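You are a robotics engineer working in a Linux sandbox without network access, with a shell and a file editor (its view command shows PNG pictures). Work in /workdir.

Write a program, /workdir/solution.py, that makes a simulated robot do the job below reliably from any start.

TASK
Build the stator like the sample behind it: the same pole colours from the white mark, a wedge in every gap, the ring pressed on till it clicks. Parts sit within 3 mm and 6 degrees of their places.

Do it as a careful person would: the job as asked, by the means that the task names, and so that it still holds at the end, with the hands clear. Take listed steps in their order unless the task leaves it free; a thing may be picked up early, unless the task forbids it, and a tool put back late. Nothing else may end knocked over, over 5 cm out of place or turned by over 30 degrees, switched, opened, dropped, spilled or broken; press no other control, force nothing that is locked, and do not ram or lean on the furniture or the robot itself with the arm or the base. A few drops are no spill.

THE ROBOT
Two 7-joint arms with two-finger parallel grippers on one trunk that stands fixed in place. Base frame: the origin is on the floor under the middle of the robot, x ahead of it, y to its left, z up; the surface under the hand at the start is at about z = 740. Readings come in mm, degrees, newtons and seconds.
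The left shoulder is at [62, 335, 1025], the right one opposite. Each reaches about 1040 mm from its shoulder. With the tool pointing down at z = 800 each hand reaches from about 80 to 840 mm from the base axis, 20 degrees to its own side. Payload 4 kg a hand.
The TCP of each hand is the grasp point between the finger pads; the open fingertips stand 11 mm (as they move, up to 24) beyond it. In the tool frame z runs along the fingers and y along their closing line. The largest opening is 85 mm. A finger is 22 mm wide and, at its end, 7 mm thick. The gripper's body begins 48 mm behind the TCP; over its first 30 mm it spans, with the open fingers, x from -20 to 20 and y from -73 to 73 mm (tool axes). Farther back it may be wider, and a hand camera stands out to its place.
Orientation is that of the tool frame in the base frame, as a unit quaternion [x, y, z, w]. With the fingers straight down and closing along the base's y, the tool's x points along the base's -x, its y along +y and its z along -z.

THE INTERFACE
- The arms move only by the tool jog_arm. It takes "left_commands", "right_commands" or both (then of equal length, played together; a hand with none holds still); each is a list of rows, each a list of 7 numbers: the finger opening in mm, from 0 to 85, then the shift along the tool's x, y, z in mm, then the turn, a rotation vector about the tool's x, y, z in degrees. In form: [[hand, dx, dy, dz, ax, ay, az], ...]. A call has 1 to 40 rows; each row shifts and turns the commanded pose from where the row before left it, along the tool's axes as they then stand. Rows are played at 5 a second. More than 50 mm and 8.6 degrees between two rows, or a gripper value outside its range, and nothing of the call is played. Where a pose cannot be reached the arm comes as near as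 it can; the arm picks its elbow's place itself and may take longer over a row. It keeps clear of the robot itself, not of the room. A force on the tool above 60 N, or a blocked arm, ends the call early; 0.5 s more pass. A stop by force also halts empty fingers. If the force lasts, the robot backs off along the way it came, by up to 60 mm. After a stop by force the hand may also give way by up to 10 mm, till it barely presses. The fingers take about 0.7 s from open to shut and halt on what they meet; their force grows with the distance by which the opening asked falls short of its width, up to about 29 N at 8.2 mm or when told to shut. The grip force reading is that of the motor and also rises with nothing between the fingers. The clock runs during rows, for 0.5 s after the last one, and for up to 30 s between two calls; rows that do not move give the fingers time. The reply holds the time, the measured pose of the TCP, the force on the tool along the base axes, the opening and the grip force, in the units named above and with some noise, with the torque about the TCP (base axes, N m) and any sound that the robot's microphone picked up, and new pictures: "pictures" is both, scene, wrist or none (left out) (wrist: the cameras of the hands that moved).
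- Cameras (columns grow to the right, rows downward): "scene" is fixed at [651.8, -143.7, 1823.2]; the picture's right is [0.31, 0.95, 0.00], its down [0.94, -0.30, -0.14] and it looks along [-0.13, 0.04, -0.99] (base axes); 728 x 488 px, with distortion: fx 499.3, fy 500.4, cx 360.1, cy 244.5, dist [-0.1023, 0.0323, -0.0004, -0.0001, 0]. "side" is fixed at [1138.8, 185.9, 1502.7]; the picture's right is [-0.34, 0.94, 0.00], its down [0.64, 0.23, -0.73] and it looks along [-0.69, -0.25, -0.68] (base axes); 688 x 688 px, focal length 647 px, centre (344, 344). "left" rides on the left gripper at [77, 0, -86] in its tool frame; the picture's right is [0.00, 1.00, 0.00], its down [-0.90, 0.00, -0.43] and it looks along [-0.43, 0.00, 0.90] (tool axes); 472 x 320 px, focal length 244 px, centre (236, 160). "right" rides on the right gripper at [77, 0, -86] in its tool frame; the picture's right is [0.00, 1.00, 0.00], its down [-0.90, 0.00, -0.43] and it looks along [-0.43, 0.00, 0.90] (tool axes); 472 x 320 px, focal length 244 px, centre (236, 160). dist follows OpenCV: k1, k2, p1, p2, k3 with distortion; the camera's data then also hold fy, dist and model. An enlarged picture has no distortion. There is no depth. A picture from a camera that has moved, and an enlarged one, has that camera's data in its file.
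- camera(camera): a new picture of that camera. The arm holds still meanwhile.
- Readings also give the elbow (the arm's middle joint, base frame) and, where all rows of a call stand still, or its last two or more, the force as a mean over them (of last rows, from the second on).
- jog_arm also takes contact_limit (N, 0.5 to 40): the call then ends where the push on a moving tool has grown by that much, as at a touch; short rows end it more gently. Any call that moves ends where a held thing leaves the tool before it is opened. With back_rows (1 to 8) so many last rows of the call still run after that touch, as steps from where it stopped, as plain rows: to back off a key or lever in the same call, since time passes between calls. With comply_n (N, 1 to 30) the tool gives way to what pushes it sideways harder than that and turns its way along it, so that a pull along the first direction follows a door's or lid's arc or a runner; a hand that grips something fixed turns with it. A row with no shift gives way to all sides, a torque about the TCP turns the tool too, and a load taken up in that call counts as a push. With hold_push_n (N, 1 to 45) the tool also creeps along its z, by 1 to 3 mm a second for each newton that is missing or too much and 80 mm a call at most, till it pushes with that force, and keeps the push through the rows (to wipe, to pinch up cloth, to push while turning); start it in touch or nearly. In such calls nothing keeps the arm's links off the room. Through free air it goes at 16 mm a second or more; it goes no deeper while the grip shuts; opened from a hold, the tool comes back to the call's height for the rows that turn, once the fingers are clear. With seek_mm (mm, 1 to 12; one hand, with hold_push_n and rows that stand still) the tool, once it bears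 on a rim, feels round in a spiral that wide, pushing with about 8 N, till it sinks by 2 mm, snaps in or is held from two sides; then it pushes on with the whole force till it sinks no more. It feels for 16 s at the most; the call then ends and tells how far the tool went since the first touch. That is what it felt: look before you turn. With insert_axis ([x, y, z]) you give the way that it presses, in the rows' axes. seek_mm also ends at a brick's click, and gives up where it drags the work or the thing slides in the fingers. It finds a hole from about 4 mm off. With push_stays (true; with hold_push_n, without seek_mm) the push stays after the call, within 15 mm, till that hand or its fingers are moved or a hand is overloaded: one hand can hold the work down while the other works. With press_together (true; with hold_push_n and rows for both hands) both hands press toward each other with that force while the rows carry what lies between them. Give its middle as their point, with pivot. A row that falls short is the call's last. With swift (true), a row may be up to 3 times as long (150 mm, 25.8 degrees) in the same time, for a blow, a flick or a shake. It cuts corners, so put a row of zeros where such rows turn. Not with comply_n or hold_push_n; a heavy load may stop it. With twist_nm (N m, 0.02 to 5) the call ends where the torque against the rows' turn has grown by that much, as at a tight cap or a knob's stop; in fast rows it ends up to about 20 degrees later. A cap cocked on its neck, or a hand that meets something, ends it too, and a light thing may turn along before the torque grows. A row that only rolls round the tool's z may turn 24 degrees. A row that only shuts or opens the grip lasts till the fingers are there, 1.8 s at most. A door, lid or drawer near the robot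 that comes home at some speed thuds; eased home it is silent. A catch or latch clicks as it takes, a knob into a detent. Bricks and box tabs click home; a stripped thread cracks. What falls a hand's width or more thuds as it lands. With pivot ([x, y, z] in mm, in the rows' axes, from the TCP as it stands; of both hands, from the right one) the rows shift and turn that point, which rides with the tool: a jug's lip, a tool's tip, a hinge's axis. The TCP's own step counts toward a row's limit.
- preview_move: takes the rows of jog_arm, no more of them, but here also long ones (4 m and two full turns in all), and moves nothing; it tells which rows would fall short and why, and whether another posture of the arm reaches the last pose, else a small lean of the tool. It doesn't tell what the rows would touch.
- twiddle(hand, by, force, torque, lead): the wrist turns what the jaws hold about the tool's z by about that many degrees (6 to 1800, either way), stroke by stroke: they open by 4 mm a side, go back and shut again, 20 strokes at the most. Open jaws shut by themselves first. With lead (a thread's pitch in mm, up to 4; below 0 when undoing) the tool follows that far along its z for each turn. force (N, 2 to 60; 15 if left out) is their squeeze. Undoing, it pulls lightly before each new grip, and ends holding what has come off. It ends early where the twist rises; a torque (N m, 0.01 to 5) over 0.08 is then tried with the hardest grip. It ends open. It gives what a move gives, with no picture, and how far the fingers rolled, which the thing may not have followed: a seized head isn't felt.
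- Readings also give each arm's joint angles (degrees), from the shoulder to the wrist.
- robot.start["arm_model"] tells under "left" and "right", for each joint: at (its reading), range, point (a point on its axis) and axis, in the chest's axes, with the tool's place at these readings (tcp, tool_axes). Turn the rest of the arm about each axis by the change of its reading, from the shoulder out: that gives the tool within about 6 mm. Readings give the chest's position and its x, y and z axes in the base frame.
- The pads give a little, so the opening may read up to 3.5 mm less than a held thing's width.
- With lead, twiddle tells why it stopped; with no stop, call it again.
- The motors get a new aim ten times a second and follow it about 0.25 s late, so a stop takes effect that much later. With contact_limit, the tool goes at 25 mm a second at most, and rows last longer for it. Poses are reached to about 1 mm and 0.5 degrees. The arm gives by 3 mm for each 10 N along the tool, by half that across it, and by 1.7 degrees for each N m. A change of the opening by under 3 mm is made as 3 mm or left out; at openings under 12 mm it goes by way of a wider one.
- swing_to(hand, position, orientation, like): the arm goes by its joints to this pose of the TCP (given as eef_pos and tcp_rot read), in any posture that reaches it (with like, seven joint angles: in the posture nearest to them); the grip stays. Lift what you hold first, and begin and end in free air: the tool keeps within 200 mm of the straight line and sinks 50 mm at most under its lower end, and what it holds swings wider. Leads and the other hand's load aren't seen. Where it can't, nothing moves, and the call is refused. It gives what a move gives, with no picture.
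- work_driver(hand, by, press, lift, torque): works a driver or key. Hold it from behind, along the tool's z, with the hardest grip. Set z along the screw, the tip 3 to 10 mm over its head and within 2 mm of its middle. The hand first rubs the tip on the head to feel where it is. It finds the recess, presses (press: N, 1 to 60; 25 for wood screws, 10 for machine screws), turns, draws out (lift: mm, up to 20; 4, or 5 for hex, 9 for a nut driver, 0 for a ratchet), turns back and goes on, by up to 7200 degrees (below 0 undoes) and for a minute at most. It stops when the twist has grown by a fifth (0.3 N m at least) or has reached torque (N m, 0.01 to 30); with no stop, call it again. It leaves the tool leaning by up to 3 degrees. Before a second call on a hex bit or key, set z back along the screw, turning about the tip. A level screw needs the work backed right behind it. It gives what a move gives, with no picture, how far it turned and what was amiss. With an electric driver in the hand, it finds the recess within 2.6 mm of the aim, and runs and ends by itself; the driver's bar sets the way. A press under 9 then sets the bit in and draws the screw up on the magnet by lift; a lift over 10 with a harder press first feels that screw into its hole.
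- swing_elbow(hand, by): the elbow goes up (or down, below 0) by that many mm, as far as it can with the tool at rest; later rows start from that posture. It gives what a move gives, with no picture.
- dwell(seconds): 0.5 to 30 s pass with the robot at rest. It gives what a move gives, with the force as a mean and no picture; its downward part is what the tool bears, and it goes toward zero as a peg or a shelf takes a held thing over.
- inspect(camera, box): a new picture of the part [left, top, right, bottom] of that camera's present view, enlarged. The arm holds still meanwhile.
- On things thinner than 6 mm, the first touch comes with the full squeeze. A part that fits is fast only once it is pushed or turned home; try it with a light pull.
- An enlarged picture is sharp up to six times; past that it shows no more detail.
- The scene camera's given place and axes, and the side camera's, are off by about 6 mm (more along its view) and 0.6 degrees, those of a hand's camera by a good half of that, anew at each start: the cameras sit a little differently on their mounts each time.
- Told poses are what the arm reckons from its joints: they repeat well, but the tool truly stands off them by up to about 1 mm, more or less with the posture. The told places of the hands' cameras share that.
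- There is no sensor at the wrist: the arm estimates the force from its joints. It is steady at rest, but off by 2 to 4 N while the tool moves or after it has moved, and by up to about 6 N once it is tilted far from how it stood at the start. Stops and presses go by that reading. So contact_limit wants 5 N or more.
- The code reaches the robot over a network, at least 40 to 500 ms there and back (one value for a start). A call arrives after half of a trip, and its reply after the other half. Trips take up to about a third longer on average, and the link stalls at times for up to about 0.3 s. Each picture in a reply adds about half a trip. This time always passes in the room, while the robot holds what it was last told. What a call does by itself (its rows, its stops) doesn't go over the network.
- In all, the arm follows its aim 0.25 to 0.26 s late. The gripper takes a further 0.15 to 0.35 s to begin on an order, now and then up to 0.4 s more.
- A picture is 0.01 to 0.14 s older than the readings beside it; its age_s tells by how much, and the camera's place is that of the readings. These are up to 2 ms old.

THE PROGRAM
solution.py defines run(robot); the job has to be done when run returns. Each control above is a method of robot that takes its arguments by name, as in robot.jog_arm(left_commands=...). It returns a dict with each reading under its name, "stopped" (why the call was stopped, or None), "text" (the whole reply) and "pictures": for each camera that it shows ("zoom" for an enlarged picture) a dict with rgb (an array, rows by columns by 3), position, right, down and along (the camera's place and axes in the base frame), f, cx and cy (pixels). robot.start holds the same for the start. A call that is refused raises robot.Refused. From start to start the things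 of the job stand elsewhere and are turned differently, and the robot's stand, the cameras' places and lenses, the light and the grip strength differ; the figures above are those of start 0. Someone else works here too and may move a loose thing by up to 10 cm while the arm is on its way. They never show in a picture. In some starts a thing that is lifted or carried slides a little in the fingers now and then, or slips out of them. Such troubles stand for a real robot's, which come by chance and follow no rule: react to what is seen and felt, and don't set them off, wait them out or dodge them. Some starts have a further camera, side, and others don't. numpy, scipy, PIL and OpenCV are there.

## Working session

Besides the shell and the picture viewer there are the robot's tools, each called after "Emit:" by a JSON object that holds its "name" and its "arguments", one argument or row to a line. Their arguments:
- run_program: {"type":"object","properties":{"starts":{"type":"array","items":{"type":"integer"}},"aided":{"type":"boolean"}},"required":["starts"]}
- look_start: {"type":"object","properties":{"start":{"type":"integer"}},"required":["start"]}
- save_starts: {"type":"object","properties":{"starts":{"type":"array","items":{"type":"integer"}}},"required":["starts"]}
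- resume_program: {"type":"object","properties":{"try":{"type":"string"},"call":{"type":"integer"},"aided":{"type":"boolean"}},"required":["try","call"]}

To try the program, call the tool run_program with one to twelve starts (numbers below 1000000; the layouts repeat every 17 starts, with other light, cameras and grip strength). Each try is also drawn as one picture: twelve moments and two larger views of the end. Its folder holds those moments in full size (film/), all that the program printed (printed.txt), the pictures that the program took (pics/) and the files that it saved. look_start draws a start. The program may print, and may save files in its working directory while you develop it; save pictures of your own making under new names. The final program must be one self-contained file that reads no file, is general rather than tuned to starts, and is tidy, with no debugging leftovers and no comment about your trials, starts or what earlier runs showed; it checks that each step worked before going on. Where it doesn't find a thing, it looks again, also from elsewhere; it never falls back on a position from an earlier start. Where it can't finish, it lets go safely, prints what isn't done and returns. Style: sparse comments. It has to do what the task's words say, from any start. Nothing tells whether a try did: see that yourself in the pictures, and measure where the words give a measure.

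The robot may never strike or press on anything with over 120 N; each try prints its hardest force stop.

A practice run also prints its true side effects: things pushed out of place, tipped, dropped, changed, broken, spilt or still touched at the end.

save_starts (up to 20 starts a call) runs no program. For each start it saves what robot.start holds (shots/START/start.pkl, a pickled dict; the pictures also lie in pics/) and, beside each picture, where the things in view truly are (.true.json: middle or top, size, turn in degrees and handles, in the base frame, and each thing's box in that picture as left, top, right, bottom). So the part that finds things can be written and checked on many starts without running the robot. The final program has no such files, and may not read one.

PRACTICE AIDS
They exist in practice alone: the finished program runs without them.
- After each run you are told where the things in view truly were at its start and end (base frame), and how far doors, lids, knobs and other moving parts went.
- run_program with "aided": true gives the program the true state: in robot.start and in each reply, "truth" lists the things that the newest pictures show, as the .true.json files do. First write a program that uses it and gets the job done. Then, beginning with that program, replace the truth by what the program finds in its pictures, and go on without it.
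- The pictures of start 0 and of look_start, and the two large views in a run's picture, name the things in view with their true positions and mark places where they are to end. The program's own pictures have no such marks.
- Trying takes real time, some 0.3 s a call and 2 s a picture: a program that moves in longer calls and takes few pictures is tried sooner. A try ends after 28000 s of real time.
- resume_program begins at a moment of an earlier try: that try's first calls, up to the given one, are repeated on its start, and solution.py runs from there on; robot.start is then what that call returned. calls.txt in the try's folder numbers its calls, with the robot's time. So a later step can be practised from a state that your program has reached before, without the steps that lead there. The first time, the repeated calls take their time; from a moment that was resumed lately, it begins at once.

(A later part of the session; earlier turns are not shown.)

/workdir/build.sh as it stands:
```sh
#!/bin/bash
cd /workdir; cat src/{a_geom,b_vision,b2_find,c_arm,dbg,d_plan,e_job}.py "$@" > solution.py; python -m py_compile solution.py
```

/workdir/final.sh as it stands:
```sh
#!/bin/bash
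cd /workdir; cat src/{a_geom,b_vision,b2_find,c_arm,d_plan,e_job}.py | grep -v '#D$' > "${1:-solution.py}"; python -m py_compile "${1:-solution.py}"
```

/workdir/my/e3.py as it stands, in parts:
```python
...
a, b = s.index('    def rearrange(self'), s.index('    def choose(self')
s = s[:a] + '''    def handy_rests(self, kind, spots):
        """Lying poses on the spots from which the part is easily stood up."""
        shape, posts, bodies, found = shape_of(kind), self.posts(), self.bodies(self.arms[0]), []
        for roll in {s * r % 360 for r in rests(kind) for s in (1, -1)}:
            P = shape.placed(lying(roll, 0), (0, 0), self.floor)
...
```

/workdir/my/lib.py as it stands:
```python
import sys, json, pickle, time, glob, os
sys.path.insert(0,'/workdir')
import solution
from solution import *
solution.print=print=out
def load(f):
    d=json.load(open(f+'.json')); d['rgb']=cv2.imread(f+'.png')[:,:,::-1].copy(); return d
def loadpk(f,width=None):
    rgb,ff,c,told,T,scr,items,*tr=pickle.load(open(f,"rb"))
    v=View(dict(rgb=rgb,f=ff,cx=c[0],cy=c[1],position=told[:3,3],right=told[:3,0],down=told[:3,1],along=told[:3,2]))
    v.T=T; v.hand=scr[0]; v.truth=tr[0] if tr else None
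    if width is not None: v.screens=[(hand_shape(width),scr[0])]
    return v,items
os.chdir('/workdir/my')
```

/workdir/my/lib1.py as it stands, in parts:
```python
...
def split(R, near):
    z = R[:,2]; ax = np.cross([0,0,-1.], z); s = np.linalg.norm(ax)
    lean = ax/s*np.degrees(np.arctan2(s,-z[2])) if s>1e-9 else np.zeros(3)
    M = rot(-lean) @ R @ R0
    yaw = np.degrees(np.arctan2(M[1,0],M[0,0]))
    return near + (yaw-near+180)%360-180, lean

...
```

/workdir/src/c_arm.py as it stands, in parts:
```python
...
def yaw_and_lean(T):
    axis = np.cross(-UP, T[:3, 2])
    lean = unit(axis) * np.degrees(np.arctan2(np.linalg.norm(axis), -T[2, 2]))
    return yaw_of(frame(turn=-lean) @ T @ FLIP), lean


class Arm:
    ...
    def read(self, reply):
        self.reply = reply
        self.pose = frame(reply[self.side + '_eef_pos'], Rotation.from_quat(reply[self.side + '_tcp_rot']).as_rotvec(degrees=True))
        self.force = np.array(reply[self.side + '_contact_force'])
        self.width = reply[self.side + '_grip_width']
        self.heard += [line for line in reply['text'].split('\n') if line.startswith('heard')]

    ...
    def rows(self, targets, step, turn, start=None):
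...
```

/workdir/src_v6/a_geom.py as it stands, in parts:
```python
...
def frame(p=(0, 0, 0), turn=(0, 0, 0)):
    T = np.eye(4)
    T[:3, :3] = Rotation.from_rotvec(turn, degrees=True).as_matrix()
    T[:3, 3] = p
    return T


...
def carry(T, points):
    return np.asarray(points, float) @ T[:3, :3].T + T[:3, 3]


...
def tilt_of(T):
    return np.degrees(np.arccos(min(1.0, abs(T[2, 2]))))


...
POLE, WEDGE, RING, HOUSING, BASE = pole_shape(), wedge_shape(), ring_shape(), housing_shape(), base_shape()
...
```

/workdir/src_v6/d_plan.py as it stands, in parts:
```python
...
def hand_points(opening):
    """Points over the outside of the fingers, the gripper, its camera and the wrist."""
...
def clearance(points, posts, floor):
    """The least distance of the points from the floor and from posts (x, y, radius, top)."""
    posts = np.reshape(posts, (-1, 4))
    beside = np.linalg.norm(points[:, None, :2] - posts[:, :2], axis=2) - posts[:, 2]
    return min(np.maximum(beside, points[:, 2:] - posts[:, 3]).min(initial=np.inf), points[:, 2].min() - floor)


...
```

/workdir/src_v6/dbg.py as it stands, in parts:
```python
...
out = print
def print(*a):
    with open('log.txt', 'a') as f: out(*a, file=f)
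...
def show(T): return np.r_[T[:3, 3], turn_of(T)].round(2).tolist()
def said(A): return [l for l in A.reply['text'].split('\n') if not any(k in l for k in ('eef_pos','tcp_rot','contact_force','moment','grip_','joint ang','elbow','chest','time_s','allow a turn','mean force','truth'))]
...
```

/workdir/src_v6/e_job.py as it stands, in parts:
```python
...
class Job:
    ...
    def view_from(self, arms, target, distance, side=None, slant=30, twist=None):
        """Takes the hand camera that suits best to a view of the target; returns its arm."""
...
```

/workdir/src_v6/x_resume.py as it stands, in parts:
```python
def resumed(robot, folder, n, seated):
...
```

View /workdir/runs/032_start1036/film.png

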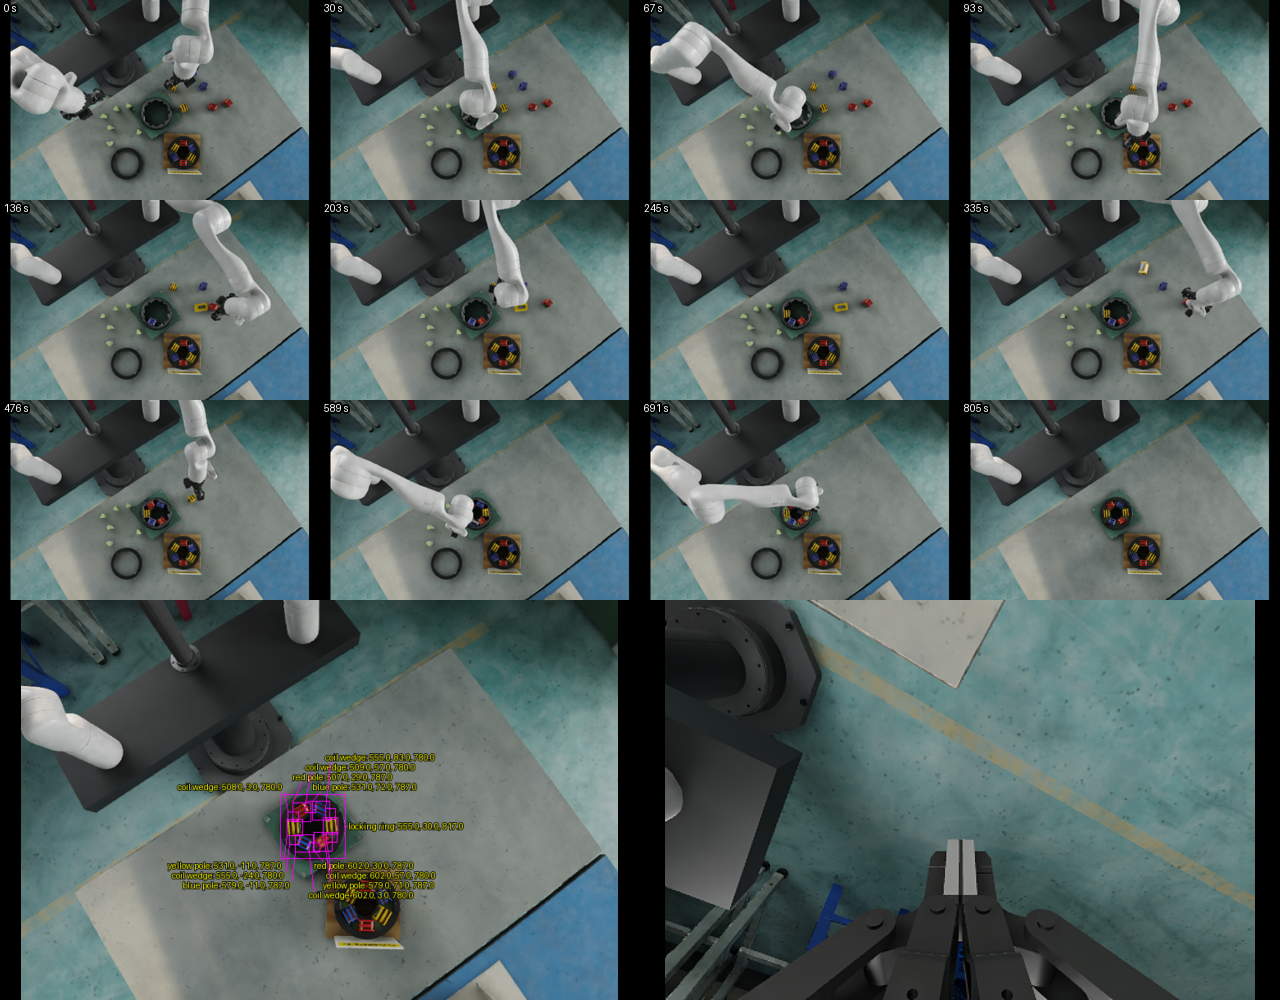

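```bash
cd /workdir/runs/032_start1036; sed -n 1,110p log.txt | grep -v "found\|held \[\|->\|view " | cut -c1-190; ls film pics | head -40; sed -n 1,60p calls.txt | cut -c1-120
```

```text
left housing [555.12, 29.85, 807.43, 0.02, -0.04, 0.01] 0.9 mount [-0.83, -1.06, 4.78, -0.08, 0.09, 0.05]
right housing [555.17, 30.1, 806.89, 0.05, -0.03, -0.05] 0.92 mount [0.15, -3.61, -8.36, 0.14, -0.24, -0.12]
survey [10. -4.] [785.  34.] [('r', 685, 294), ('r', 715, 374), ('y', 602, 164), ('y', 498, 181), ('b', 485, 308), ('b', 575, 311), ('w', 420, -126), ('w', 482, -204), ('w', 415, -202), ('w'
mark 180.00990767401257
sample [789.52, 31.45, 801.88, 0.01, -0.02, 0.0] 0.86 144.0
[[1.0, 0.0, 0.0], [0.0, 1.0, 0.0], [0.0, 0.0, 0.99], [0.99, 0.0, 0.0], [0.0, 0.98, 0.0], [0.0, 0.0, 1.0]]
['red', 'yellow', 'blue', 'red', 'yellow', 'blue']
blue to 120 by left from [485. 308.] t 92.5
  locate blue [489.44, 305.37, 740.36, 0.0, 0.0, -168.14] 0.76 0.76 
    tail 1.0
  plan left 0.0 w 24.8 tilt 0 0 twist -59 79 goal [579. -11. 754.] 0
  hover [490.06, 305.3, 740.33, -0.01, -0.0, -168.49] 1.0 0.88 
  grip True 25.2 [-0.8  1.6  0.4] [0.38, 0.66, 1.33, 0.08, 0.09, 0.06] 112.1
  predicted  117.8
  measure [-0.21, 0.29, 0.65, -0.53, 0.42, -0.44] 0.89 H [-0.12, 0.05, -0.01, -0.0, 0.0, -0.0] 0.92 25.2 [-1.9  0.7 -3.4] 
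  entry [0.27, -0.35, 68.76, 0.1, 0.14, -0.0]
  down True 2.5 [0.24, 0.05, 3.05, -0.4, 0.04, -0.0] [-1.9  3.9 -2.2] 25.2
  seated [-0.16, -0.03, 0.45, -0.1, 0.0, 0.1] 0.96 1  []
red to 180 by left from [685. 294.] t 129.5
  locate red [692.81, 291.26, 740.02, -0.01, -0.01, -56.83] 0.89 0.19 
    tail 0.0
  locate red [692.5, 291.14, 740.14, -0.0, -0.01, -56.71] 0.86 0.22 
    tail 0.99
  plan left 0.4 w 24.8 tilt 0 0 twist -128 -46 goal [602.  30. 754.] 0
  hover [692.0, 290.65, 740.32, -0.01, -0.02, -57.31] 0.93 0.9 
  grip True 25.2 [-1.5  1.1  0.8] [0.51, 0.48, 0.43, -0.02, 0.0, -0.05] 165.6
  predicted  169.7
  measure [-0.48, -0.32, 0.57, 0.49, 0.13, -0.45] 0.93 H [-0.01, -0.15, 0.4, -0.01, -0.01, 0.01] 0.92 25.2 [-2.5  1.9 -2.7] 
  entry [-0.69, 0.11, 69.24, -0.18, 0.14, -0.19]
  down True 2 [0.12, -1.21, 2.04, -0.09, -0.26, 0.13] [-0.4 -2.4 -1.5] 25.2
  seated [0.22, -0.22, 0.64, 0.07, -0.27, 0.31] 0.99 1  []
yellow to 60 by left from [498. 181.] t 182.0
  locate yellow [493.53, 179.83, 740.12, -0.0, 0.0, 30.57] 0.9 0.18 
    tail 0.0
  locate yellow [493.29, 180.09, 740.23, -0.01, 0.0, 30.32] 0.87 0.24 
    tail 0.96
  plan left 2.4 w 24.8 tilt 16 16 twist 121 20 goal [532. -11. 754.] 0
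  hover [492.3, 180.58, 740.28, -0.01, -0.0, 30.83] 0.97 0.89 
  grip True 25.2 [-1.8  1.3  2.1] [0.08, 0.25, -1.26, -0.02, 0.31, 0.28] 214.2
  predicted  221.4
  measure [-0.16, 0.25, 0.56, -0.62, 0.2, 0.44] 0.91 H [0.09, -0.05, -0.19, 0.01, 0.01, -0.02] 0.94 25.2 [-0.4  1.  -3. ] 
  entry [-0.92, -0.35, 70.9, -0.42, 0.09, 0.2]
  down True 2 [0.19, 1.31, 2.52, 0.31, 0.02, -0.02] [ 0.7 -0.8 -2.1] 25.2
  seated [-0.12, -0.09, -0.65, 0.12, 0.12, 0.07] 0.92 1  []
yellow to -120 by left from [602. 164.] t 233.3
  locate yellow False 0.0 0.0 False
TROUBLE no yellow pole is to be seen at 602, 163 [(85.2, []), (85.2, [])]
Trying again: no yellow pole is to be seen at 602, 163
survey [10. -4.] [790.  31.] [('r', 718, 374), ('y', 652, 218), ('y', 672, 261), ('b', 575, 311), ('w', 420, -126), ('w', 482, -204), ('w', 415, -202), ('w', 445, -66), ('w', 582, -94), ('w'
yellow to -120 by left from [652. 218.] t 244.9
  locate yellow [674.39, 273.6, 759.84, 49.82, -79.64, 49.83] 0.91 0.14 
    tail 1.0
  locate yellow [644.81, 214.89, 759.68, -87.76, -55.03, -87.98] 0.89 0.2 
    tail 2.0
  plan left 11.9 w 36.1 tilt 44 46 twist 145 24 goal [477. 215. 806.] 0
  hover [644.64, 214.6, 759.87, -87.66, -55.11, -87.88] 0.93 0.94 
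  grip True 36.8 [-0.8  0.8  1.2] [-0.08, 0.87, -0.44, -0.02, 0.23, 0.11] 281.9
   lost ['stopped in row 14 (left hand): the held thing left the tool; the commanded pose is now the measured one'] 0.0 [-91.7  -7.6 133.1] 285.7 []
TROUBLE the yellow pole slipped out of the fingers [(0.0, []), (85.2, [])]
Trying again: the yellow pole slipped out of the fingers
survey [10. -4.] [790.  31.] [('r', 718, 374), ('y', 452, 271), ('b', 575, 311), ('w', 420, -126), ('w', 482, -204), ('w', 415, -202), ('w', 445, -66), ('w', 582, -94), ('w', 550, -246), ('r
yellow to -120 by left from [555.  30.] t 289.6
  seated [0.1, -0.13, 0.51, 0.15, 0.14, -0.03] 0.64 12  []
  locate yellow False 0.0 0.0 False
TROUBLE no yellow pole is to be seen at 555, 30 [(85.2, []), (85.2, [])]
Trying again: no yellow pole is to be seen at 555, 30
survey [10. -4.] [790.  31.] [('r', 715, 374), ('y', 452, 271), ('b', 575, 311), ('w', 420, -126), ('w', 482, -204), ('w', 415, -202), ('w', 445, -66), ('w', 582, -94), ('w', 550, -246), ('r
red to 0 by left from [715. 374.] t 311.6
film:
00_0s.png
01_30s.png
02_67s.png
03_93s.png
04_136s.png
05_203s.png
06_245s.png
07_335s.png
08_476s.png
09_589s.png
10_691s.png
11_805s.png

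pics:
000_left.json
000_left.png
000_right.json
000_right.png
000_scene.json
000_scene.png
000_side.json
000_side.png
005_scene.json
005_scene.png
009_zoom.json
009_zoom.png
013_zoom.json
013_zoom.png
017_zoom.json
017_zoom.png
021_zoom.json
021_zoom.png
027_zoom.json
027_zoom.png
031_zoom.json
031_zoom.png
035_zoom.json
035_zoom.png
039_zoom.json
1 5.1 s jog_arm
2 10.3 s jog_arm
3 10.8 s camera
4 13.8 s preview_move
5 19.0 s jog_arm
6 19.5 s inspect
7 20.5 s preview_move
8 24.3 s jog_arm
9 24.8 s inspect
10 25.8 s preview_move
11 30.0 s jog_arm
12 30.5 s inspect
13 31.4 s preview_move
14 35.2 s jog_arm
15 35.7 s inspect
16 44.8 s jog_arm
17 45.2 s preview_move
18 50.5 s jog_arm
19 51.0 s inspect
20 52.0 s preview_move
21 55.8 s jog_arm
22 56.3 s inspect
23 57.2 s preview_move
24 61.0 s jog_arm
25 61.5 s inspect
26 62.4 s preview_move
27 66.7 s jog_arm
28 67.2 s inspect
29 75.8 s jog_arm
30 76.3 s camera
31 78.0 s camera
32 79.4 s camera
33 82.4 s preview_move
34 87.8 s jog_arm
35 88.3 s inspect
36 89.7 s preview_move
37 92.5 s jog_arm
38 93.0 s inspect
39 94.4 s preview_move
40 98.0 s jog_arm
41 98.5 s inspect
42 101.5 s preview_move
43 106.1 s jog_arm
44 106.6 s inspect
45 109.9 s jog_arm
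46 112.1 s jog_arm
47 117.8 s jog_arm
48 118.3 s inspect
49 120.8 s jog_arm
50 125.7 s jog_arm
51 127.7 s jog_arm
52 129.5 s jog_arm
53 130.0 s inspect
54 131.6 s preview_move
55 136.0 s jog_arm
56 136.5 s inspect
57 139.3 s preview_move
58 143.6 s jog_arm
59 144.1 s inspect
60 150.4 s preview_move
```

```bash
cd /workdir/my; python - <<'E'
import cv2,numpy as np
d='../runs/032_start1036/'
ims=[cv2.imread(d+'film/'+f) for f in ('03_93s.png','04_136s.png')]
print(ims[0].shape)
h,w=ims[0].shape[:2]
ims=[cv2.resize(i[int(h*.3):int(h*.8),int(w*.35):int(w*.85)],(600,400),interpolation=cv2.INTER_CUBIC) for i in ims]
import glob
fs=sorted(glob.glob(d+'d00[4-9]*.jpg'))
print(fs)
b=[cv2.resize(cv2.imread(f),(400,271)) for f in fs]
cv2.imwrite('o.jpg',np.vstack([np.hstack(ims),np.hstack(b[:3]),np.hstack(b[3:6])]))
E
```

```text
(400, 640, 3)
['../runs/032_start1036/d004_sample.jpg', '../runs/032_start1036/d005_find.jpg', '../runs/032_start1036/d006_hover.jpg', '../runs/032_start1036/d007_held.jpg', '../runs/032_start1036/d008_seated.jpg', '../runs/032_start1036/d009_find.jpg']
```

View /workdir/my/o.jpg

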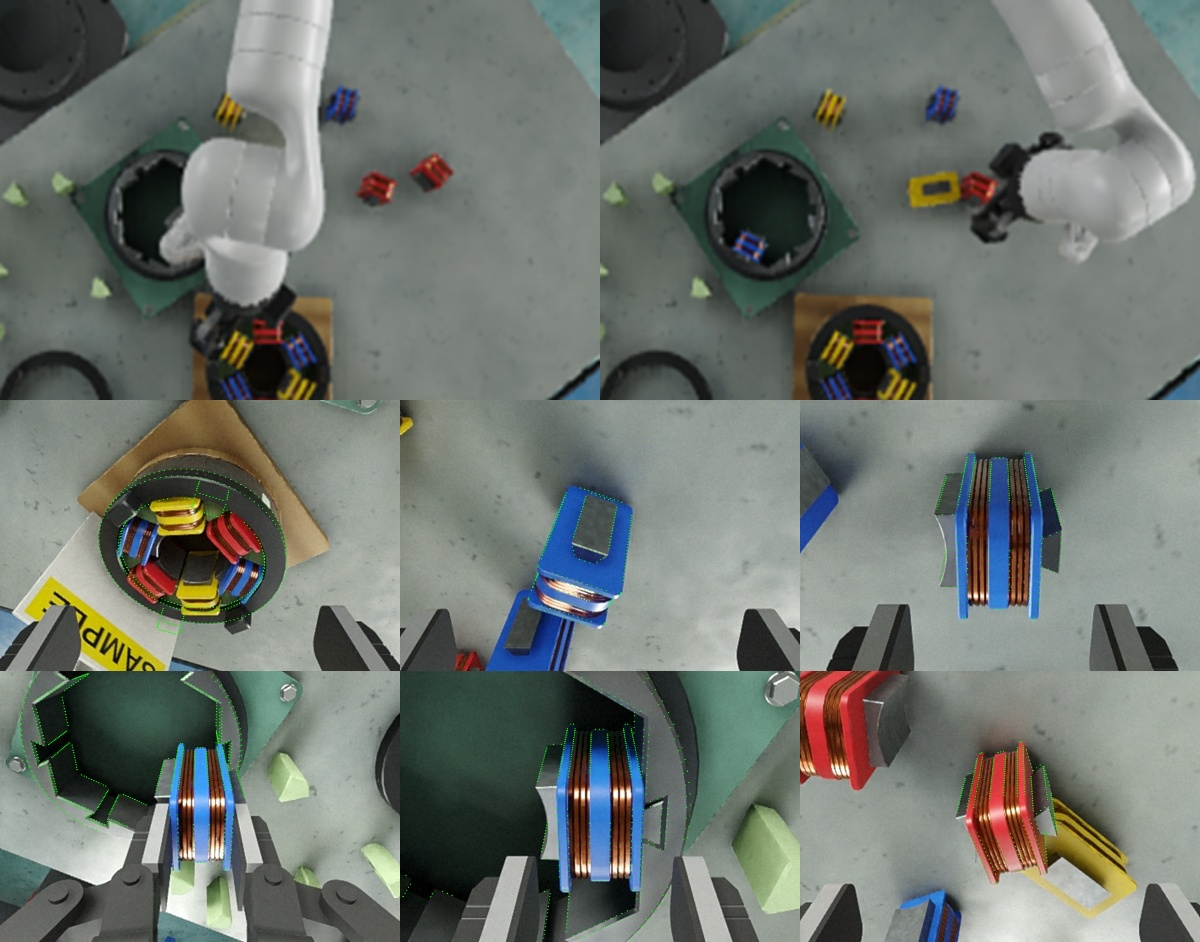

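```bash
cd /workdir; cat > solution.py <<'E'
def run(robot):
    for cam in ('scene', 'side'):
        r = robot.camera(camera=cam)
        print(cam, r['time_s'], r['left_eef_pos'], [(t['centre'], t.get('tilt')) for t in r.get('truth', []) if 'yellow' in t['name']])
E
```

```text
(no output)
```

Emit:
{"name": "resume_program", "arguments": {
  "try": "032_start1036",
  "call": 53,
  "aided": true
}}

```text
start 1036: the program crashed; ended at 131 s after 1 calls; force stops 0; side effects: none; picture: runs/033_start1036/film.png
truly, at the start (base frame, mm): red pole middle [692.0, 290.0, 773.0], turned -58.0 degrees; coil wedge middle [443.0, -65.0, 766.0], turned -122.0 degrees; yellow pole middle [493.0, 181.0, 773.0], turned 31.0 degrees; coil wedge middle [417.0, -127.0, 766.0], turned -39.0 degrees; blue pole middle [574.0, 315.0, 773.0], turned -140.0 degrees; coil wedge middle [414.0, -207.0, 766.0], turned 84.0 degrees; red pole middle [718.0, 368.0, 773.0], turned 100.0 degrees; coil wedge middle [582.0, -95.0, 766.0], turned -16.0 degrees; yellow pole middle [611.0, 162.0, 773.0], turned -105.0 degrees; coil wedge middle [547.0, -252.0, 766.0], turned 36.0 degrees; blue pole middle [489.0, 305.0, 773.0], turned -168.0 degrees; coil wedge middle [484.0, -205.0, 766.0], turned -128.0 degrees; locking ring middle [681.0, -238.0, 756.0], turned -166.0 degrees; sample stator middle [790.0, 31.0, 815.0], turned -126.0 degrees
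truly, at the end (base frame, mm): red pole middle [692.0, 290.0, 773.0], turned -58.0 degrees; coil wedge middle [443.0, -65.0, 766.0], turned -122.0 degrees; yellow pole middle [493.0, 181.0, 773.0], turned 31.0 degrees; coil wedge middle [417.0, -127.0, 766.0], turned -39.0 degrees; blue pole middle [574.0, 315.0, 773.0], turned -140.0 degrees; coil wedge middle [414.0, -207.0, 766.0], turned 84.0 degrees; red pole middle [718.0, 368.0, 773.0], turned 100.0 degrees; coil wedge middle [582.0, -95.0, 766.0], turned -16.0 degrees; yellow pole middle [611.0, 162.0, 773.0], turned -105.0 degrees; coil wedge middle [547.0, -252.0, 766.0], turned 36.0 degrees; blue pole middle [579.0, -12.0, 787.0], turned -59.0 degrees; coil wedge middle [484.0, -205.0, 766.0], turned -128.0 degrees; locking ring middle [681.0, -238.0, 756.0], turned -166.0 degrees; sample stator middle [790.0, 31.0, 815.0], turned -126.0 degrees
Traceback (most recent call last):
  File "solution.py", line 4, in run
    print(cam, r['time_s'], r['left_eef_pos'], [(t['centre'], t.get('tilt')) for t in r.get('truth', []) if 'yellow' in t['name']])
               ~^^^^^^^^^^
KeyError: 'time_s'
```

```bash
cd /workdir/runs; for d in 029_* 030_* 031_* 032_*; do python - "$d" <<'E'
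import sys,re
d=sys.argv[1]; L=open(d+'/log.txt').read().split('\n')
slip=False
for i,l in enumerate(L):
    if 'TROUBLE' in l and 'slipped' in l: break
    if 'TROUBLE' in l and ('no longer' in l or 'is to be seen' in l or 'not right' in l):
        nxt=[x for x in L[i:i+60] if x.startswith('  locate')][:2]
        print(d,l[8:60],'|',[re.sub(r'\.\d+','',x[9:70]) for x in nxt])
E
done; cd ..; ./build.sh; cat src/x_resume.py
```

```text
029_start1004 no yellow pole is to be seen at 654, -169 [(50.4, [] | ['yellow [781, -7, 739, -0, -0, -96] 0 0 ', 'yellow [781, -7, 738, 0, -0, -96] 0 0 ']
029_start1006 the blue pole is no longer where it was seen [(85.2, | ['blue [497, 74, 738, -0, 0, 155] 0 0 ', 'blue [497, 74, 738, -0, 0, 155] 0 0 ']
029_start1008 no ring is to be seen at 732, -296 [(34.6, []), (85. | ['ring [762, -348, 740, -0, 0, 130] 0 ']
030_start1010 no yellow pole is to be seen at 695, 159 [(85.3, []) | ['yellow [634, 222, 739, -0, -0, -91] 0 0.', 'yellow [634, 222, 738, -0, -0, -91] 0 0']
030_start1013 the red pole is no longer where it was seen [(42.9,  | ['red [662, 378, 740, 0, -0, 62] 0 0 ', 'red [662, 378, 740, -0, -0, 62] 0 0 ']
030_start1019 the grip on the blue pole is not right [(43.5, []),  | ['blue [531, 354, 739, -0, 0, 39] 0 0 ', 'blue [531, 354, 740, 0, 0, 40] 0 0 ']
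031_start1022 the red pole is no longer where it was seen [(43.1,  | ['red [512, 196, 740, -0, 0, 48] 0 0 ', 'red [511, 196, 740, -0, 0, -132] 0 0 ']
031_start1028 the grip on the yellow pole is not right [(42.9, []) | ['yellow [656, 79, 739, -0, 0, -74] 0 0 ', 'yellow [655, 79, 739, -0, -0, -73] 0 0 ']
031_start1031 no wedge is to be seen at 519, -397 [(34.4, []), (85 | ['wedge [507, -248, 739, 0, 0, -9] 0 0 ', 'wedge [492, -129, 739, 0, 0, -85] 0 0']
031_start1031 no wedge is to be seen at 489, 535 [(85.1, []), (33. | ['wedge [714, -424, 739, -0, 0, -97] 0 0', 'wedge [514, -397, 739, -0, 0, -149] 0 0']
031_start1031 no wedge is to be seen at 519, -397 [(85.1, []), (85 | ['wedge False 0 0 False', 'wedge False 0 0 False']
031_start1031 no wedge is to be seen at 489, 535 [(85.1, []), (85. | ['wedge False 0 0 False', 'wedge [518, -399, 738, -0, 0, 64] 0 0 ']
031_start1031 no wedge is to be seen at 654, -69 [(85.1, []), (85. | ['wedge [518, -399, 738, -0, 0, 64] 0 0 ', 'wedge [514, -397, 738, -0, 0, -150] 0 0.']
032_start1031 the red pole is no longer where it was seen [(42.9,  | ['red [665, 130, 739, -0, -0, -106] 0 0 ', 'red [665, 130, 738, -0, -0, -106] 0 0 ']
032_start1036 no yellow pole is to be seen at 602, 163 [(85.2, []) | ['yellow [674, 273, 759, 49, -79, 49] 0 0', 'yellow [644, 214, 759, -87, -55, -87] 0 ']
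032_start1038 no blue pole is to be seen at 570, -29 [(85.2, []),  | ['blue [497, 88, 740, -0, 0, -150] 0 0 ', 'red [628, 212, 740, -0, 0, 96] 0 0 ']
032_start1039 the grip on the red pole is not right [(42.5, []), ( | ['red [552, 278, 739, -0, -0, -118] 0 0 ', 'red [551, 278, 739, 0, 0, -117] 0 0 ']
032_start1040 no blue pole is to be seen at 485, 123 [(85.1, []),  | ['blue [525, 299, 739, 0, 0, 21] 0 0 ', 'blue [525, 299, 739, 0, -0, 20] 0 0 ']


def resumed(robot, folder, n, seated):
    import pickle
    first_reply = pickle.load(open(f'/workdir/shots/{n}/start.pkl', 'rb'))
    for k in ('arm_model', 'pictures'):
        if not robot.start.get(k): robot.start[k] = first_reply[k]
    st = pickle.load(open(f'/workdir/runs/{folder}/state{seated}.pkl', 'rb'))
    job = Job(robot)
    mount, housing = st.pop('mount'), st.pop('housing')
    for a in job.arms:
        a.mount = mount[a.side]; job.housing[a] = housing[a.side]
    job.__dict__.update(st)
    return job
```

Emit:
{"name": "save_starts", "arguments": {
  "starts": [1036]
}}

```text
shots/1036: start.pkl, pics/000_scene.true.json, pics/000_right.true.json, pics/000_left.true.json, pics/000_side.true.json
```

```bash
cd /workdir; cat > src/x_knock.py <<'E'


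def run(robot):
    job = resumed(robot, '032_start1036', 1036, 1)
    arm = job.arms[0]; job.busy = [arm]; arm.opening = 34.8
    out('start', show(arm.pose), arm.width, arm.yaw, arm.reply['left_joint angles'])
    jog = arm.jog
    def logged(rows, **o):
        T = arm.aim
        for r in rows:
            T = T @ frame(r[1:4], r[4:])
            pts = carry(T, hand_points(r[0]))
            out(round(r[0]), T[:3, 3].round(), round(tilt_of(T)), round(yaw_and_lean(T)[0]), 'low', pts[pts[:, 2].argmin()].round(), 'clear', round(clearance(pts, [(611, 162, 23, 806)], 0)))
        went = jog(rows, **o)
        out(went, said(arm), arm.reply['left_joint angles'], arm.reply['time_s'])
        return went
    arm.jog = logged
    job.view_from([arm], np.array([685, 294, job.floor + 28]), 140 + 1.5 * POLE.radius, None, 38)
E
./build.sh src/x_resume.py src/x_knock.py; ls runs/032_start1036/state*
```

```text
runs/032_start1036/state0.pkl
runs/032_start1036/state1.pkl
runs/032_start1036/state10.pkl
runs/032_start1036/state11.pkl
runs/032_start1036/state12.pkl
runs/032_start1036/state2.pkl
runs/032_start1036/state3.pkl
runs/032_start1036/state4.pkl
runs/032_start1036/state5.pkl
runs/032_start1036/state6.pkl
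runs/032_start1036/state7.pkl
runs/032_start1036/state8.pkl
runs/032_start1036/state9.pkl
```

Emit:
{"name": "resume_program", "arguments": {
  "try": "032_start1036",
  "call": 53
}}

```text
start 1036: the program crashed; ended at 130 s after 0 calls; force stops 0; side effects: none; picture: runs/035_start1036/film.png
truly, at the start (base frame, mm): red pole middle [692.0, 290.0, 773.0], turned -58.0 degrees; coil wedge middle [443.0, -65.0, 766.0], turned -122.0 degrees; yellow pole middle [493.0, 181.0, 773.0], turned 31.0 degrees; coil wedge middle [417.0, -127.0, 766.0], turned -39.0 degrees; blue pole middle [574.0, 315.0, 773.0], turned -140.0 degrees; coil wedge middle [414.0, -207.0, 766.0], turned 84.0 degrees; red pole middle [718.0, 368.0, 773.0], turned 100.0 degrees; coil wedge middle [582.0, -95.0, 766.0], turned -16.0 degrees; yellow pole middle [611.0, 162.0, 773.0], turned -105.0 degrees; coil wedge middle [547.0, -252.0, 766.0], turned 36.0 degrees; blue pole middle [489.0, 305.0, 773.0], turned -168.0 degrees; coil wedge middle [484.0, -205.0, 766.0], turned -128.0 degrees; locking ring middle [681.0, -238.0, 756.0], turned -166.0 degrees; sample stator middle [790.0, 31.0, 815.0], turned -126.0 degrees
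truly, at the end (base frame, mm): red pole middle [692.0, 290.0, 773.0], turned -58.0 degrees; coil wedge middle [443.0, -65.0, 766.0], turned -122.0 degrees; yellow pole middle [493.0, 181.0, 773.0], turned 31.0 degrees; coil wedge middle [417.0, -127.0, 766.0], turned -39.0 degrees; blue pole middle [574.0, 315.0, 773.0], turned -140.0 degrees; coil wedge middle [414.0, -207.0, 766.0], turned 84.0 degrees; red pole middle [718.0, 368.0, 773.0], turned 100.0 degrees; coil wedge middle [582.0, -95.0, 766.0], turned -16.0 degrees; yellow pole middle [611.0, 162.0, 773.0], turned -105.0 degrees; coil wedge middle [547.0, -252.0, 766.0], turned 36.0 degrees; blue pole middle [579.0, -12.0, 787.0], turned -59.0 degrees; coil wedge middle [484.0, -205.0, 766.0], turned -128.0 degrees; locking ring middle [681.0, -238.0, 756.0], turned -166.0 degrees; sample stator middle [790.0, 31.0, 815.0], turned -126.0 degrees
Traceback (most recent call last):
  File "solution.py", line 1811, in run
    job = resumed(robot, '032_start1036', 1036, 1)
  File "solution.py", line 1802, in resumed
    job = Job(robot)
  File "solution.py", line 1173, in __init__
    self.arms = [Arm(robot, 'left'), Arm(robot, 'right')]
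                 ~~~^^^^^^^^^^^^^^^
  File "solution.py", line 889, in __init__
    self.grey = table_grey(View(robot.start['pictures'][side]))
                                ~~~~~~~~~~~~~~~~~~~~~~~^^^^^^
KeyError: 'left'
```

Emit:
{"name": "resume_program", "arguments": {
  "try": "032_start1036",
  "call": 52
}}

```text
start 1036: the program ran to its end; ended at 135 s after 2 calls; force stops 0; side effects: none; picture: runs/036_start1036/film.png
truly, at the start (base frame, mm): red pole middle [692.0, 290.0, 773.0], turned -58.0 degrees; coil wedge middle [443.0, -65.0, 766.0], turned -122.0 degrees; yellow pole middle [493.0, 181.0, 773.0], turned 31.0 degrees; coil wedge middle [417.0, -127.0, 766.0], turned -39.0 degrees; blue pole middle [574.0, 315.0, 773.0], turned -140.0 degrees; coil wedge middle [414.0, -207.0, 766.0], turned 84.0 degrees; red pole middle [718.0, 368.0, 773.0], turned 100.0 degrees; coil wedge middle [582.0, -95.0, 766.0], turned -16.0 degrees; yellow pole middle [611.0, 162.0, 773.0], turned -105.0 degrees; coil wedge middle [547.0, -252.0, 766.0], turned 36.0 degrees; blue pole middle [489.0, 305.0, 773.0], turned -168.0 degrees; coil wedge middle [484.0, -205.0, 766.0], turned -128.0 degrees; locking ring middle [681.0, -238.0, 756.0], turned -166.0 degrees; sample stator middle [790.0, 31.0, 815.0], turned -126.0 degrees
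truly, at the end (base frame, mm): red pole middle [693.0, 290.0, 773.0], turned -58.0 degrees; coil wedge middle [443.0, -65.0, 766.0], turned -122.0 degrees; yellow pole middle [493.0, 181.0, 773.0], turned 31.0 degrees; coil wedge middle [417.0, -127.0, 766.0], turned -39.0 degrees; blue pole middle [574.0, 315.0, 773.0], turned -140.0 degrees; coil wedge middle [414.0, -207.0, 766.0], turned 84.0 degrees; red pole middle [718.0, 368.0, 773.0], turned 100.0 degrees; coil wedge middle [582.0, -95.0, 766.0], turned -16.0 degrees; yellow pole middle [659.0, 245.0, 759.0], turned 178.0 degrees; coil wedge middle [547.0, -252.0, 766.0], turned 36.0 degrees; blue pole middle [579.0, -12.0, 787.0], turned -59.0 degrees; coil wedge middle [484.0, -205.0, 766.0], turned -128.0 degrees; locking ring middle [681.0, -238.0, 756.0], turned -166.0 degrees; sample stator middle [790.0, 31.0, 815.0], turned -126.0 degrees
start [578.8, -11.9, 864.0, 173.38, 47.07, 0.9] 34.8 210.3795743395668 [30.4, 51.2, -6.7, 60.9, 5.9, 67.6, -67.2]
85 [579. -12. 864.] 1 -150 low [544.  26. 852.] clear 100
85 [595.  27. 863.] 0 -152 low [628. -12. 852.] clear 69
85 [611.  65. 863.] 2 -153 low [642.  25. 851.] clear 46
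85 [626. 103. 862.] 3 -155 low [657.  62. 850.] clear 46
85 [642. 142. 861.] 4 -157 low [671. 100. 848.] clear 45
85 [658. 180. 861.] 5 -159 low [685. 137. 847.] clear 42
85 [674. 219. 860.] 6 -161 low [699. 175. 846.] clear 44
85 [690. 257. 860.] 7 -163 low [714. 212. 845.] clear 68
85 [706. 295. 859.] 8 -165 low [728. 250. 844.] clear 98
85 [706. 295. 859.] 8 -165 low [728. 250. 844.] clear 98
85 [706. 295. 859.] 8 -165 low [728. 250. 844.] clear 98
85 [706. 295. 859.] 8 -165 low [728. 250. 844.] clear 98
True [] [0.2, 64.5, -10.4, 33.9, 8.9, 90.1, -21.0] 134.5
```

```bash
cd /workdir; cat > src/x_knock.py <<'E'


def run(robot):
    job = resumed(robot, '032_start1036', 1036, 1)
    arm = job.arms[0]; job.busy = [arm]; arm.opening = 34.8
    jog = arm.jog
    def logged(rows, **o):
        for r in rows[:9]:
            jog([r], pictures='both')
            t = [(t['centre'], t.get('yaw'), t.get('tilt')) for t in arm.reply.get('truth', []) if 'yellow' in t['name']]
            out(arm.reply['time_s'], arm.pose[:3, 3], arm.force, arm.heard, t)
        return True
    arm.jog = logged
    job.view_from([arm], np.array([685, 294, job.floor + 28]), 140 + 1.5 * POLE.radius, None, 38)
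E
./build.sh src/x_resume.py src/x_knock.py
```

```text
(no output)
```

Emit:
{"name": "resume_program", "arguments": {
  "try": "032_start1036",
  "call": 52,
  "aided": true
}}

```text
start 1036: the program ran to its end; ended at 148 s after 10 calls; force stops 0; side effects: none; picture: runs/037_start1036/film.png
truly, at the start (base frame, mm): red pole middle [692.0, 290.0, 773.0], turned -58.0 degrees; coil wedge middle [443.0, -65.0, 766.0], turned -122.0 degrees; yellow pole middle [493.0, 181.0, 773.0], turned 31.0 degrees; coil wedge middle [417.0, -127.0, 766.0], turned -39.0 degrees; blue pole middle [574.0, 315.0, 773.0], turned -140.0 degrees; coil wedge middle [414.0, -207.0, 766.0], turned 84.0 degrees; red pole middle [718.0, 368.0, 773.0], turned 100.0 degrees; coil wedge middle [582.0, -95.0, 766.0], turned -16.0 degrees; yellow pole middle [611.0, 162.0, 773.0], turned -105.0 degrees; coil wedge middle [547.0, -252.0, 766.0], turned 36.0 degrees; blue pole middle [489.0, 305.0, 773.0], turned -168.0 degrees; coil wedge middle [484.0, -205.0, 766.0], turned -128.0 degrees; locking ring middle [681.0, -238.0, 756.0], turned -166.0 degrees; sample stator middle [790.0, 31.0, 815.0], turned -126.0 degrees
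truly, at the end (base frame, mm): red pole middle [693.0, 290.0, 773.0], turned -58.0 degrees; coil wedge middle [443.0, -65.0, 766.0], turned -122.0 degrees; yellow pole middle [493.0, 181.0, 773.0], turned 31.0 degrees; coil wedge middle [417.0, -127.0, 766.0], turned -39.0 degrees; blue pole middle [574.0, 315.0, 773.0], turned -140.0 degrees; coil wedge middle [414.0, -207.0, 766.0], turned 84.0 degrees; red pole middle [718.0, 368.0, 773.0], turned 100.0 degrees; coil wedge middle [582.0, -95.0, 766.0], turned -16.0 degrees; yellow pole middle [659.0, 245.0, 759.0], turned 178.0 degrees; coil wedge middle [547.0, -252.0, 766.0], turned 36.0 degrees; blue pole middle [579.0, -12.0, 787.0], turned -59.0 degrees; coil wedge middle [484.0, -205.0, 766.0], turned -128.0 degrees; locking ring middle [681.0, -238.0, 756.0], turned -166.0 degrees; sample stator middle [790.0, 31.0, 815.0], turned -126.0 degrees
132.3 [578.8 -11.9 863.8] [-0.7  2.2  0.3] [] [([493.0, 181.0, 773.0], 31.0, 0), ([611.0, 162.0, 773.0], -105.0, 0)]
134.7 [594.6  26.5 863.1] [-1.9  1.2 -0.1] [] [([493.0, 181.0, 773.0], 31.0, 0), ([611.0, 162.0, 773.0], -105.0, 0)]
136.5 [610.   66.  862.4] [-1.6  0.7 -0.4] [] [([493.0, 181.0, 773.0], 31.0, 0), ([611.0, 162.0, 773.0], -105.0, 0)]
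138.4 [626.2 103.6 860.8] [-1.2  1.1 -0.7] [] [([493.0, 181.0, 773.0], 31.0, 0), ([641.0, 206.0, 774.0], -114.0, 9)]
140.2 [641.7 141.9 860.7] [-0.1  0.9 -0.2] [] [([493.0, 181.0, 773.0], 31.0, 0), ([659.0, 245.0, 759.0], 178.0, 90)]
142.0 [657.6 180.6 860.4] [-0.7  1.3 -0.3] [] [([493.0, 181.0, 773.0], 31.0, 0), ([659.0, 245.0, 759.0], 178.0, 90)]
143.8 [673.5 219.4 858.6] [ 0.4  1.2 -0.6] [] [([493.0, 181.0, 773.0], 31.0, 0), ([659.0, 245.0, 759.0], 178.0, 90)]
145.4 [688.8 255.5 858.8] [-1.6  1.  -0.5] [] [([493.0, 181.0, 773.0], 31.0, 0), ([659.0, 245.0, 759.0], 178.0, 90)]
147.4 [704.9 295.3 858.4] [-0.7  2.5  0.7] [] [([493.0, 181.0, 773.0], 31.0, 0), ([659.0, 245.0, 759.0], 178.0, 90)]
```

```bash
cd /workdir; ./build.sh; cd my; export OMP_NUM_THREADS=1; python -c "
from lib import *
print(POLE.radius,WEDGE.radius,RING.radius)"; cd ..; ./final.sh my/fin.py; python - <<'E'
import ast,re,collections
s=open('my/fin.py').read(); t=ast.parse(s)
names=collections.Counter(re.findall(r'[A-Za-z_]\w*',s))
for n in ast.walk(t):
    if isinstance(n,(ast.FunctionDef,ast.ClassDef)) and names[n.name]<2: print('unused def',n.name)
    if isinstance(n,ast.Name) and isinstance(n.ctx,ast.Store) and names[n.id]<2: print('unused name',n.id,n.lineno)
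    if isinstance(n,ast.Attribute) and isinstance(n.ctx,ast.Store) and names[n.attr]<2: print('unused attr',n.attr,n.lineno)
for f in ast.walk(t):
    if isinstance(f,ast.FunctionDef):
        st={n.id for n in ast.walk(f) if isinstance(n,ast.Name) and isinstance(n.ctx,ast.Store)}|{a.arg for a in f.args.args}
        ld={n.id for n in ast.walk(f) if isinstance(n,ast.Name) and isinstance(n.ctx,ast.Load)}
        if st-ld-{'_','self'}: print(f.name,st-ld-{'_','self'})
print(len(s.split('\n')),max(map(len,s.split('\n'))),sum(len(l)>130 for l in s.split('\n')))
E
grep -n "print(\|open(\|truth\|pickle" my/fin.py; grep -n "#" my/fin.py | grep -v "# ---"
```

```text
38.94173064836345 29.68178024866876 81.97129678875353
unused def run
unused attr force 896
find_ring {'merit'}
insert {'went'}
1721 142 14
1641:                print('Trying again:', trouble)
1649:                print('Trying again:', trouble)
1688:                print('Trying again:', trouble)
1719:            print('Stopped:', trouble)
1720:    print(job.report())
12:SAFE_Z = TABLE_Z + 84     # above all loose parts and the seated poles
13:RIM = 67.0            # top of the housing over the table
20:POLE_R, WEDGE_R = 47.0, 53.6      # seats, from the housing's axis
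21:PLATE_W, PLATE_H = 98.0, 12.0     # half width and height of the housing's base
22:RING_SEAT = 5.8                   # foot of the seated ring under the housing's top
292:        self.screens = []     # (shape, pose) of what may stand in the way
393:# hue, its range, and the least saturation
474:        self.open = np.maximum(dim, self.mask > 0.5)      # what is neither hidden nor blown out
851:        sign = self.X > sample_place[0] - 30      # the sample's sign has the colours of parts
863:LENS = frame((77, 0, -86), (0, -25.5, 0)) @ spin(90)      # hand camera in the tool frame
1027:        view.told = shifted(view.told, (self.pose - view.told @ inv(LENS))[:3, 3])     # tied to the tool's own reading
1136:        self.mishaps = Trouble, robot.Refused, ValueError, cv2.error      # the last two: a picture that cannot be worked out
1138:        self.busy = list(self.arms)       # arms that are not parked
1139:        self.housing = {}                 # its frame as each arm reckons it, x towards the mark
1142:        self.offset = np.zeros(2)         # from the scene camera's places to the hands'
1144:        self.loose = []                   # (kind, place) on the table
1145:        self.failed = []                  # (kind, place, arm) where a part could not be taken
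1146:        self.empty = []                   # (kind, place) where there proved to be none
1147:        self.missed = []                  # tool poses at which a grip failed
1148:        self.stray = None                 # the kind of a part that may have fallen into the housing
1149:        self.spots = []                   # places where something was seen to stand
1150:        self.todo = None                  # (kind, seat in the housing's frame)
1676:            self.todo, self.stray = [self.seated.pop()], 'ring'      # the next go first looks where the ring is
```

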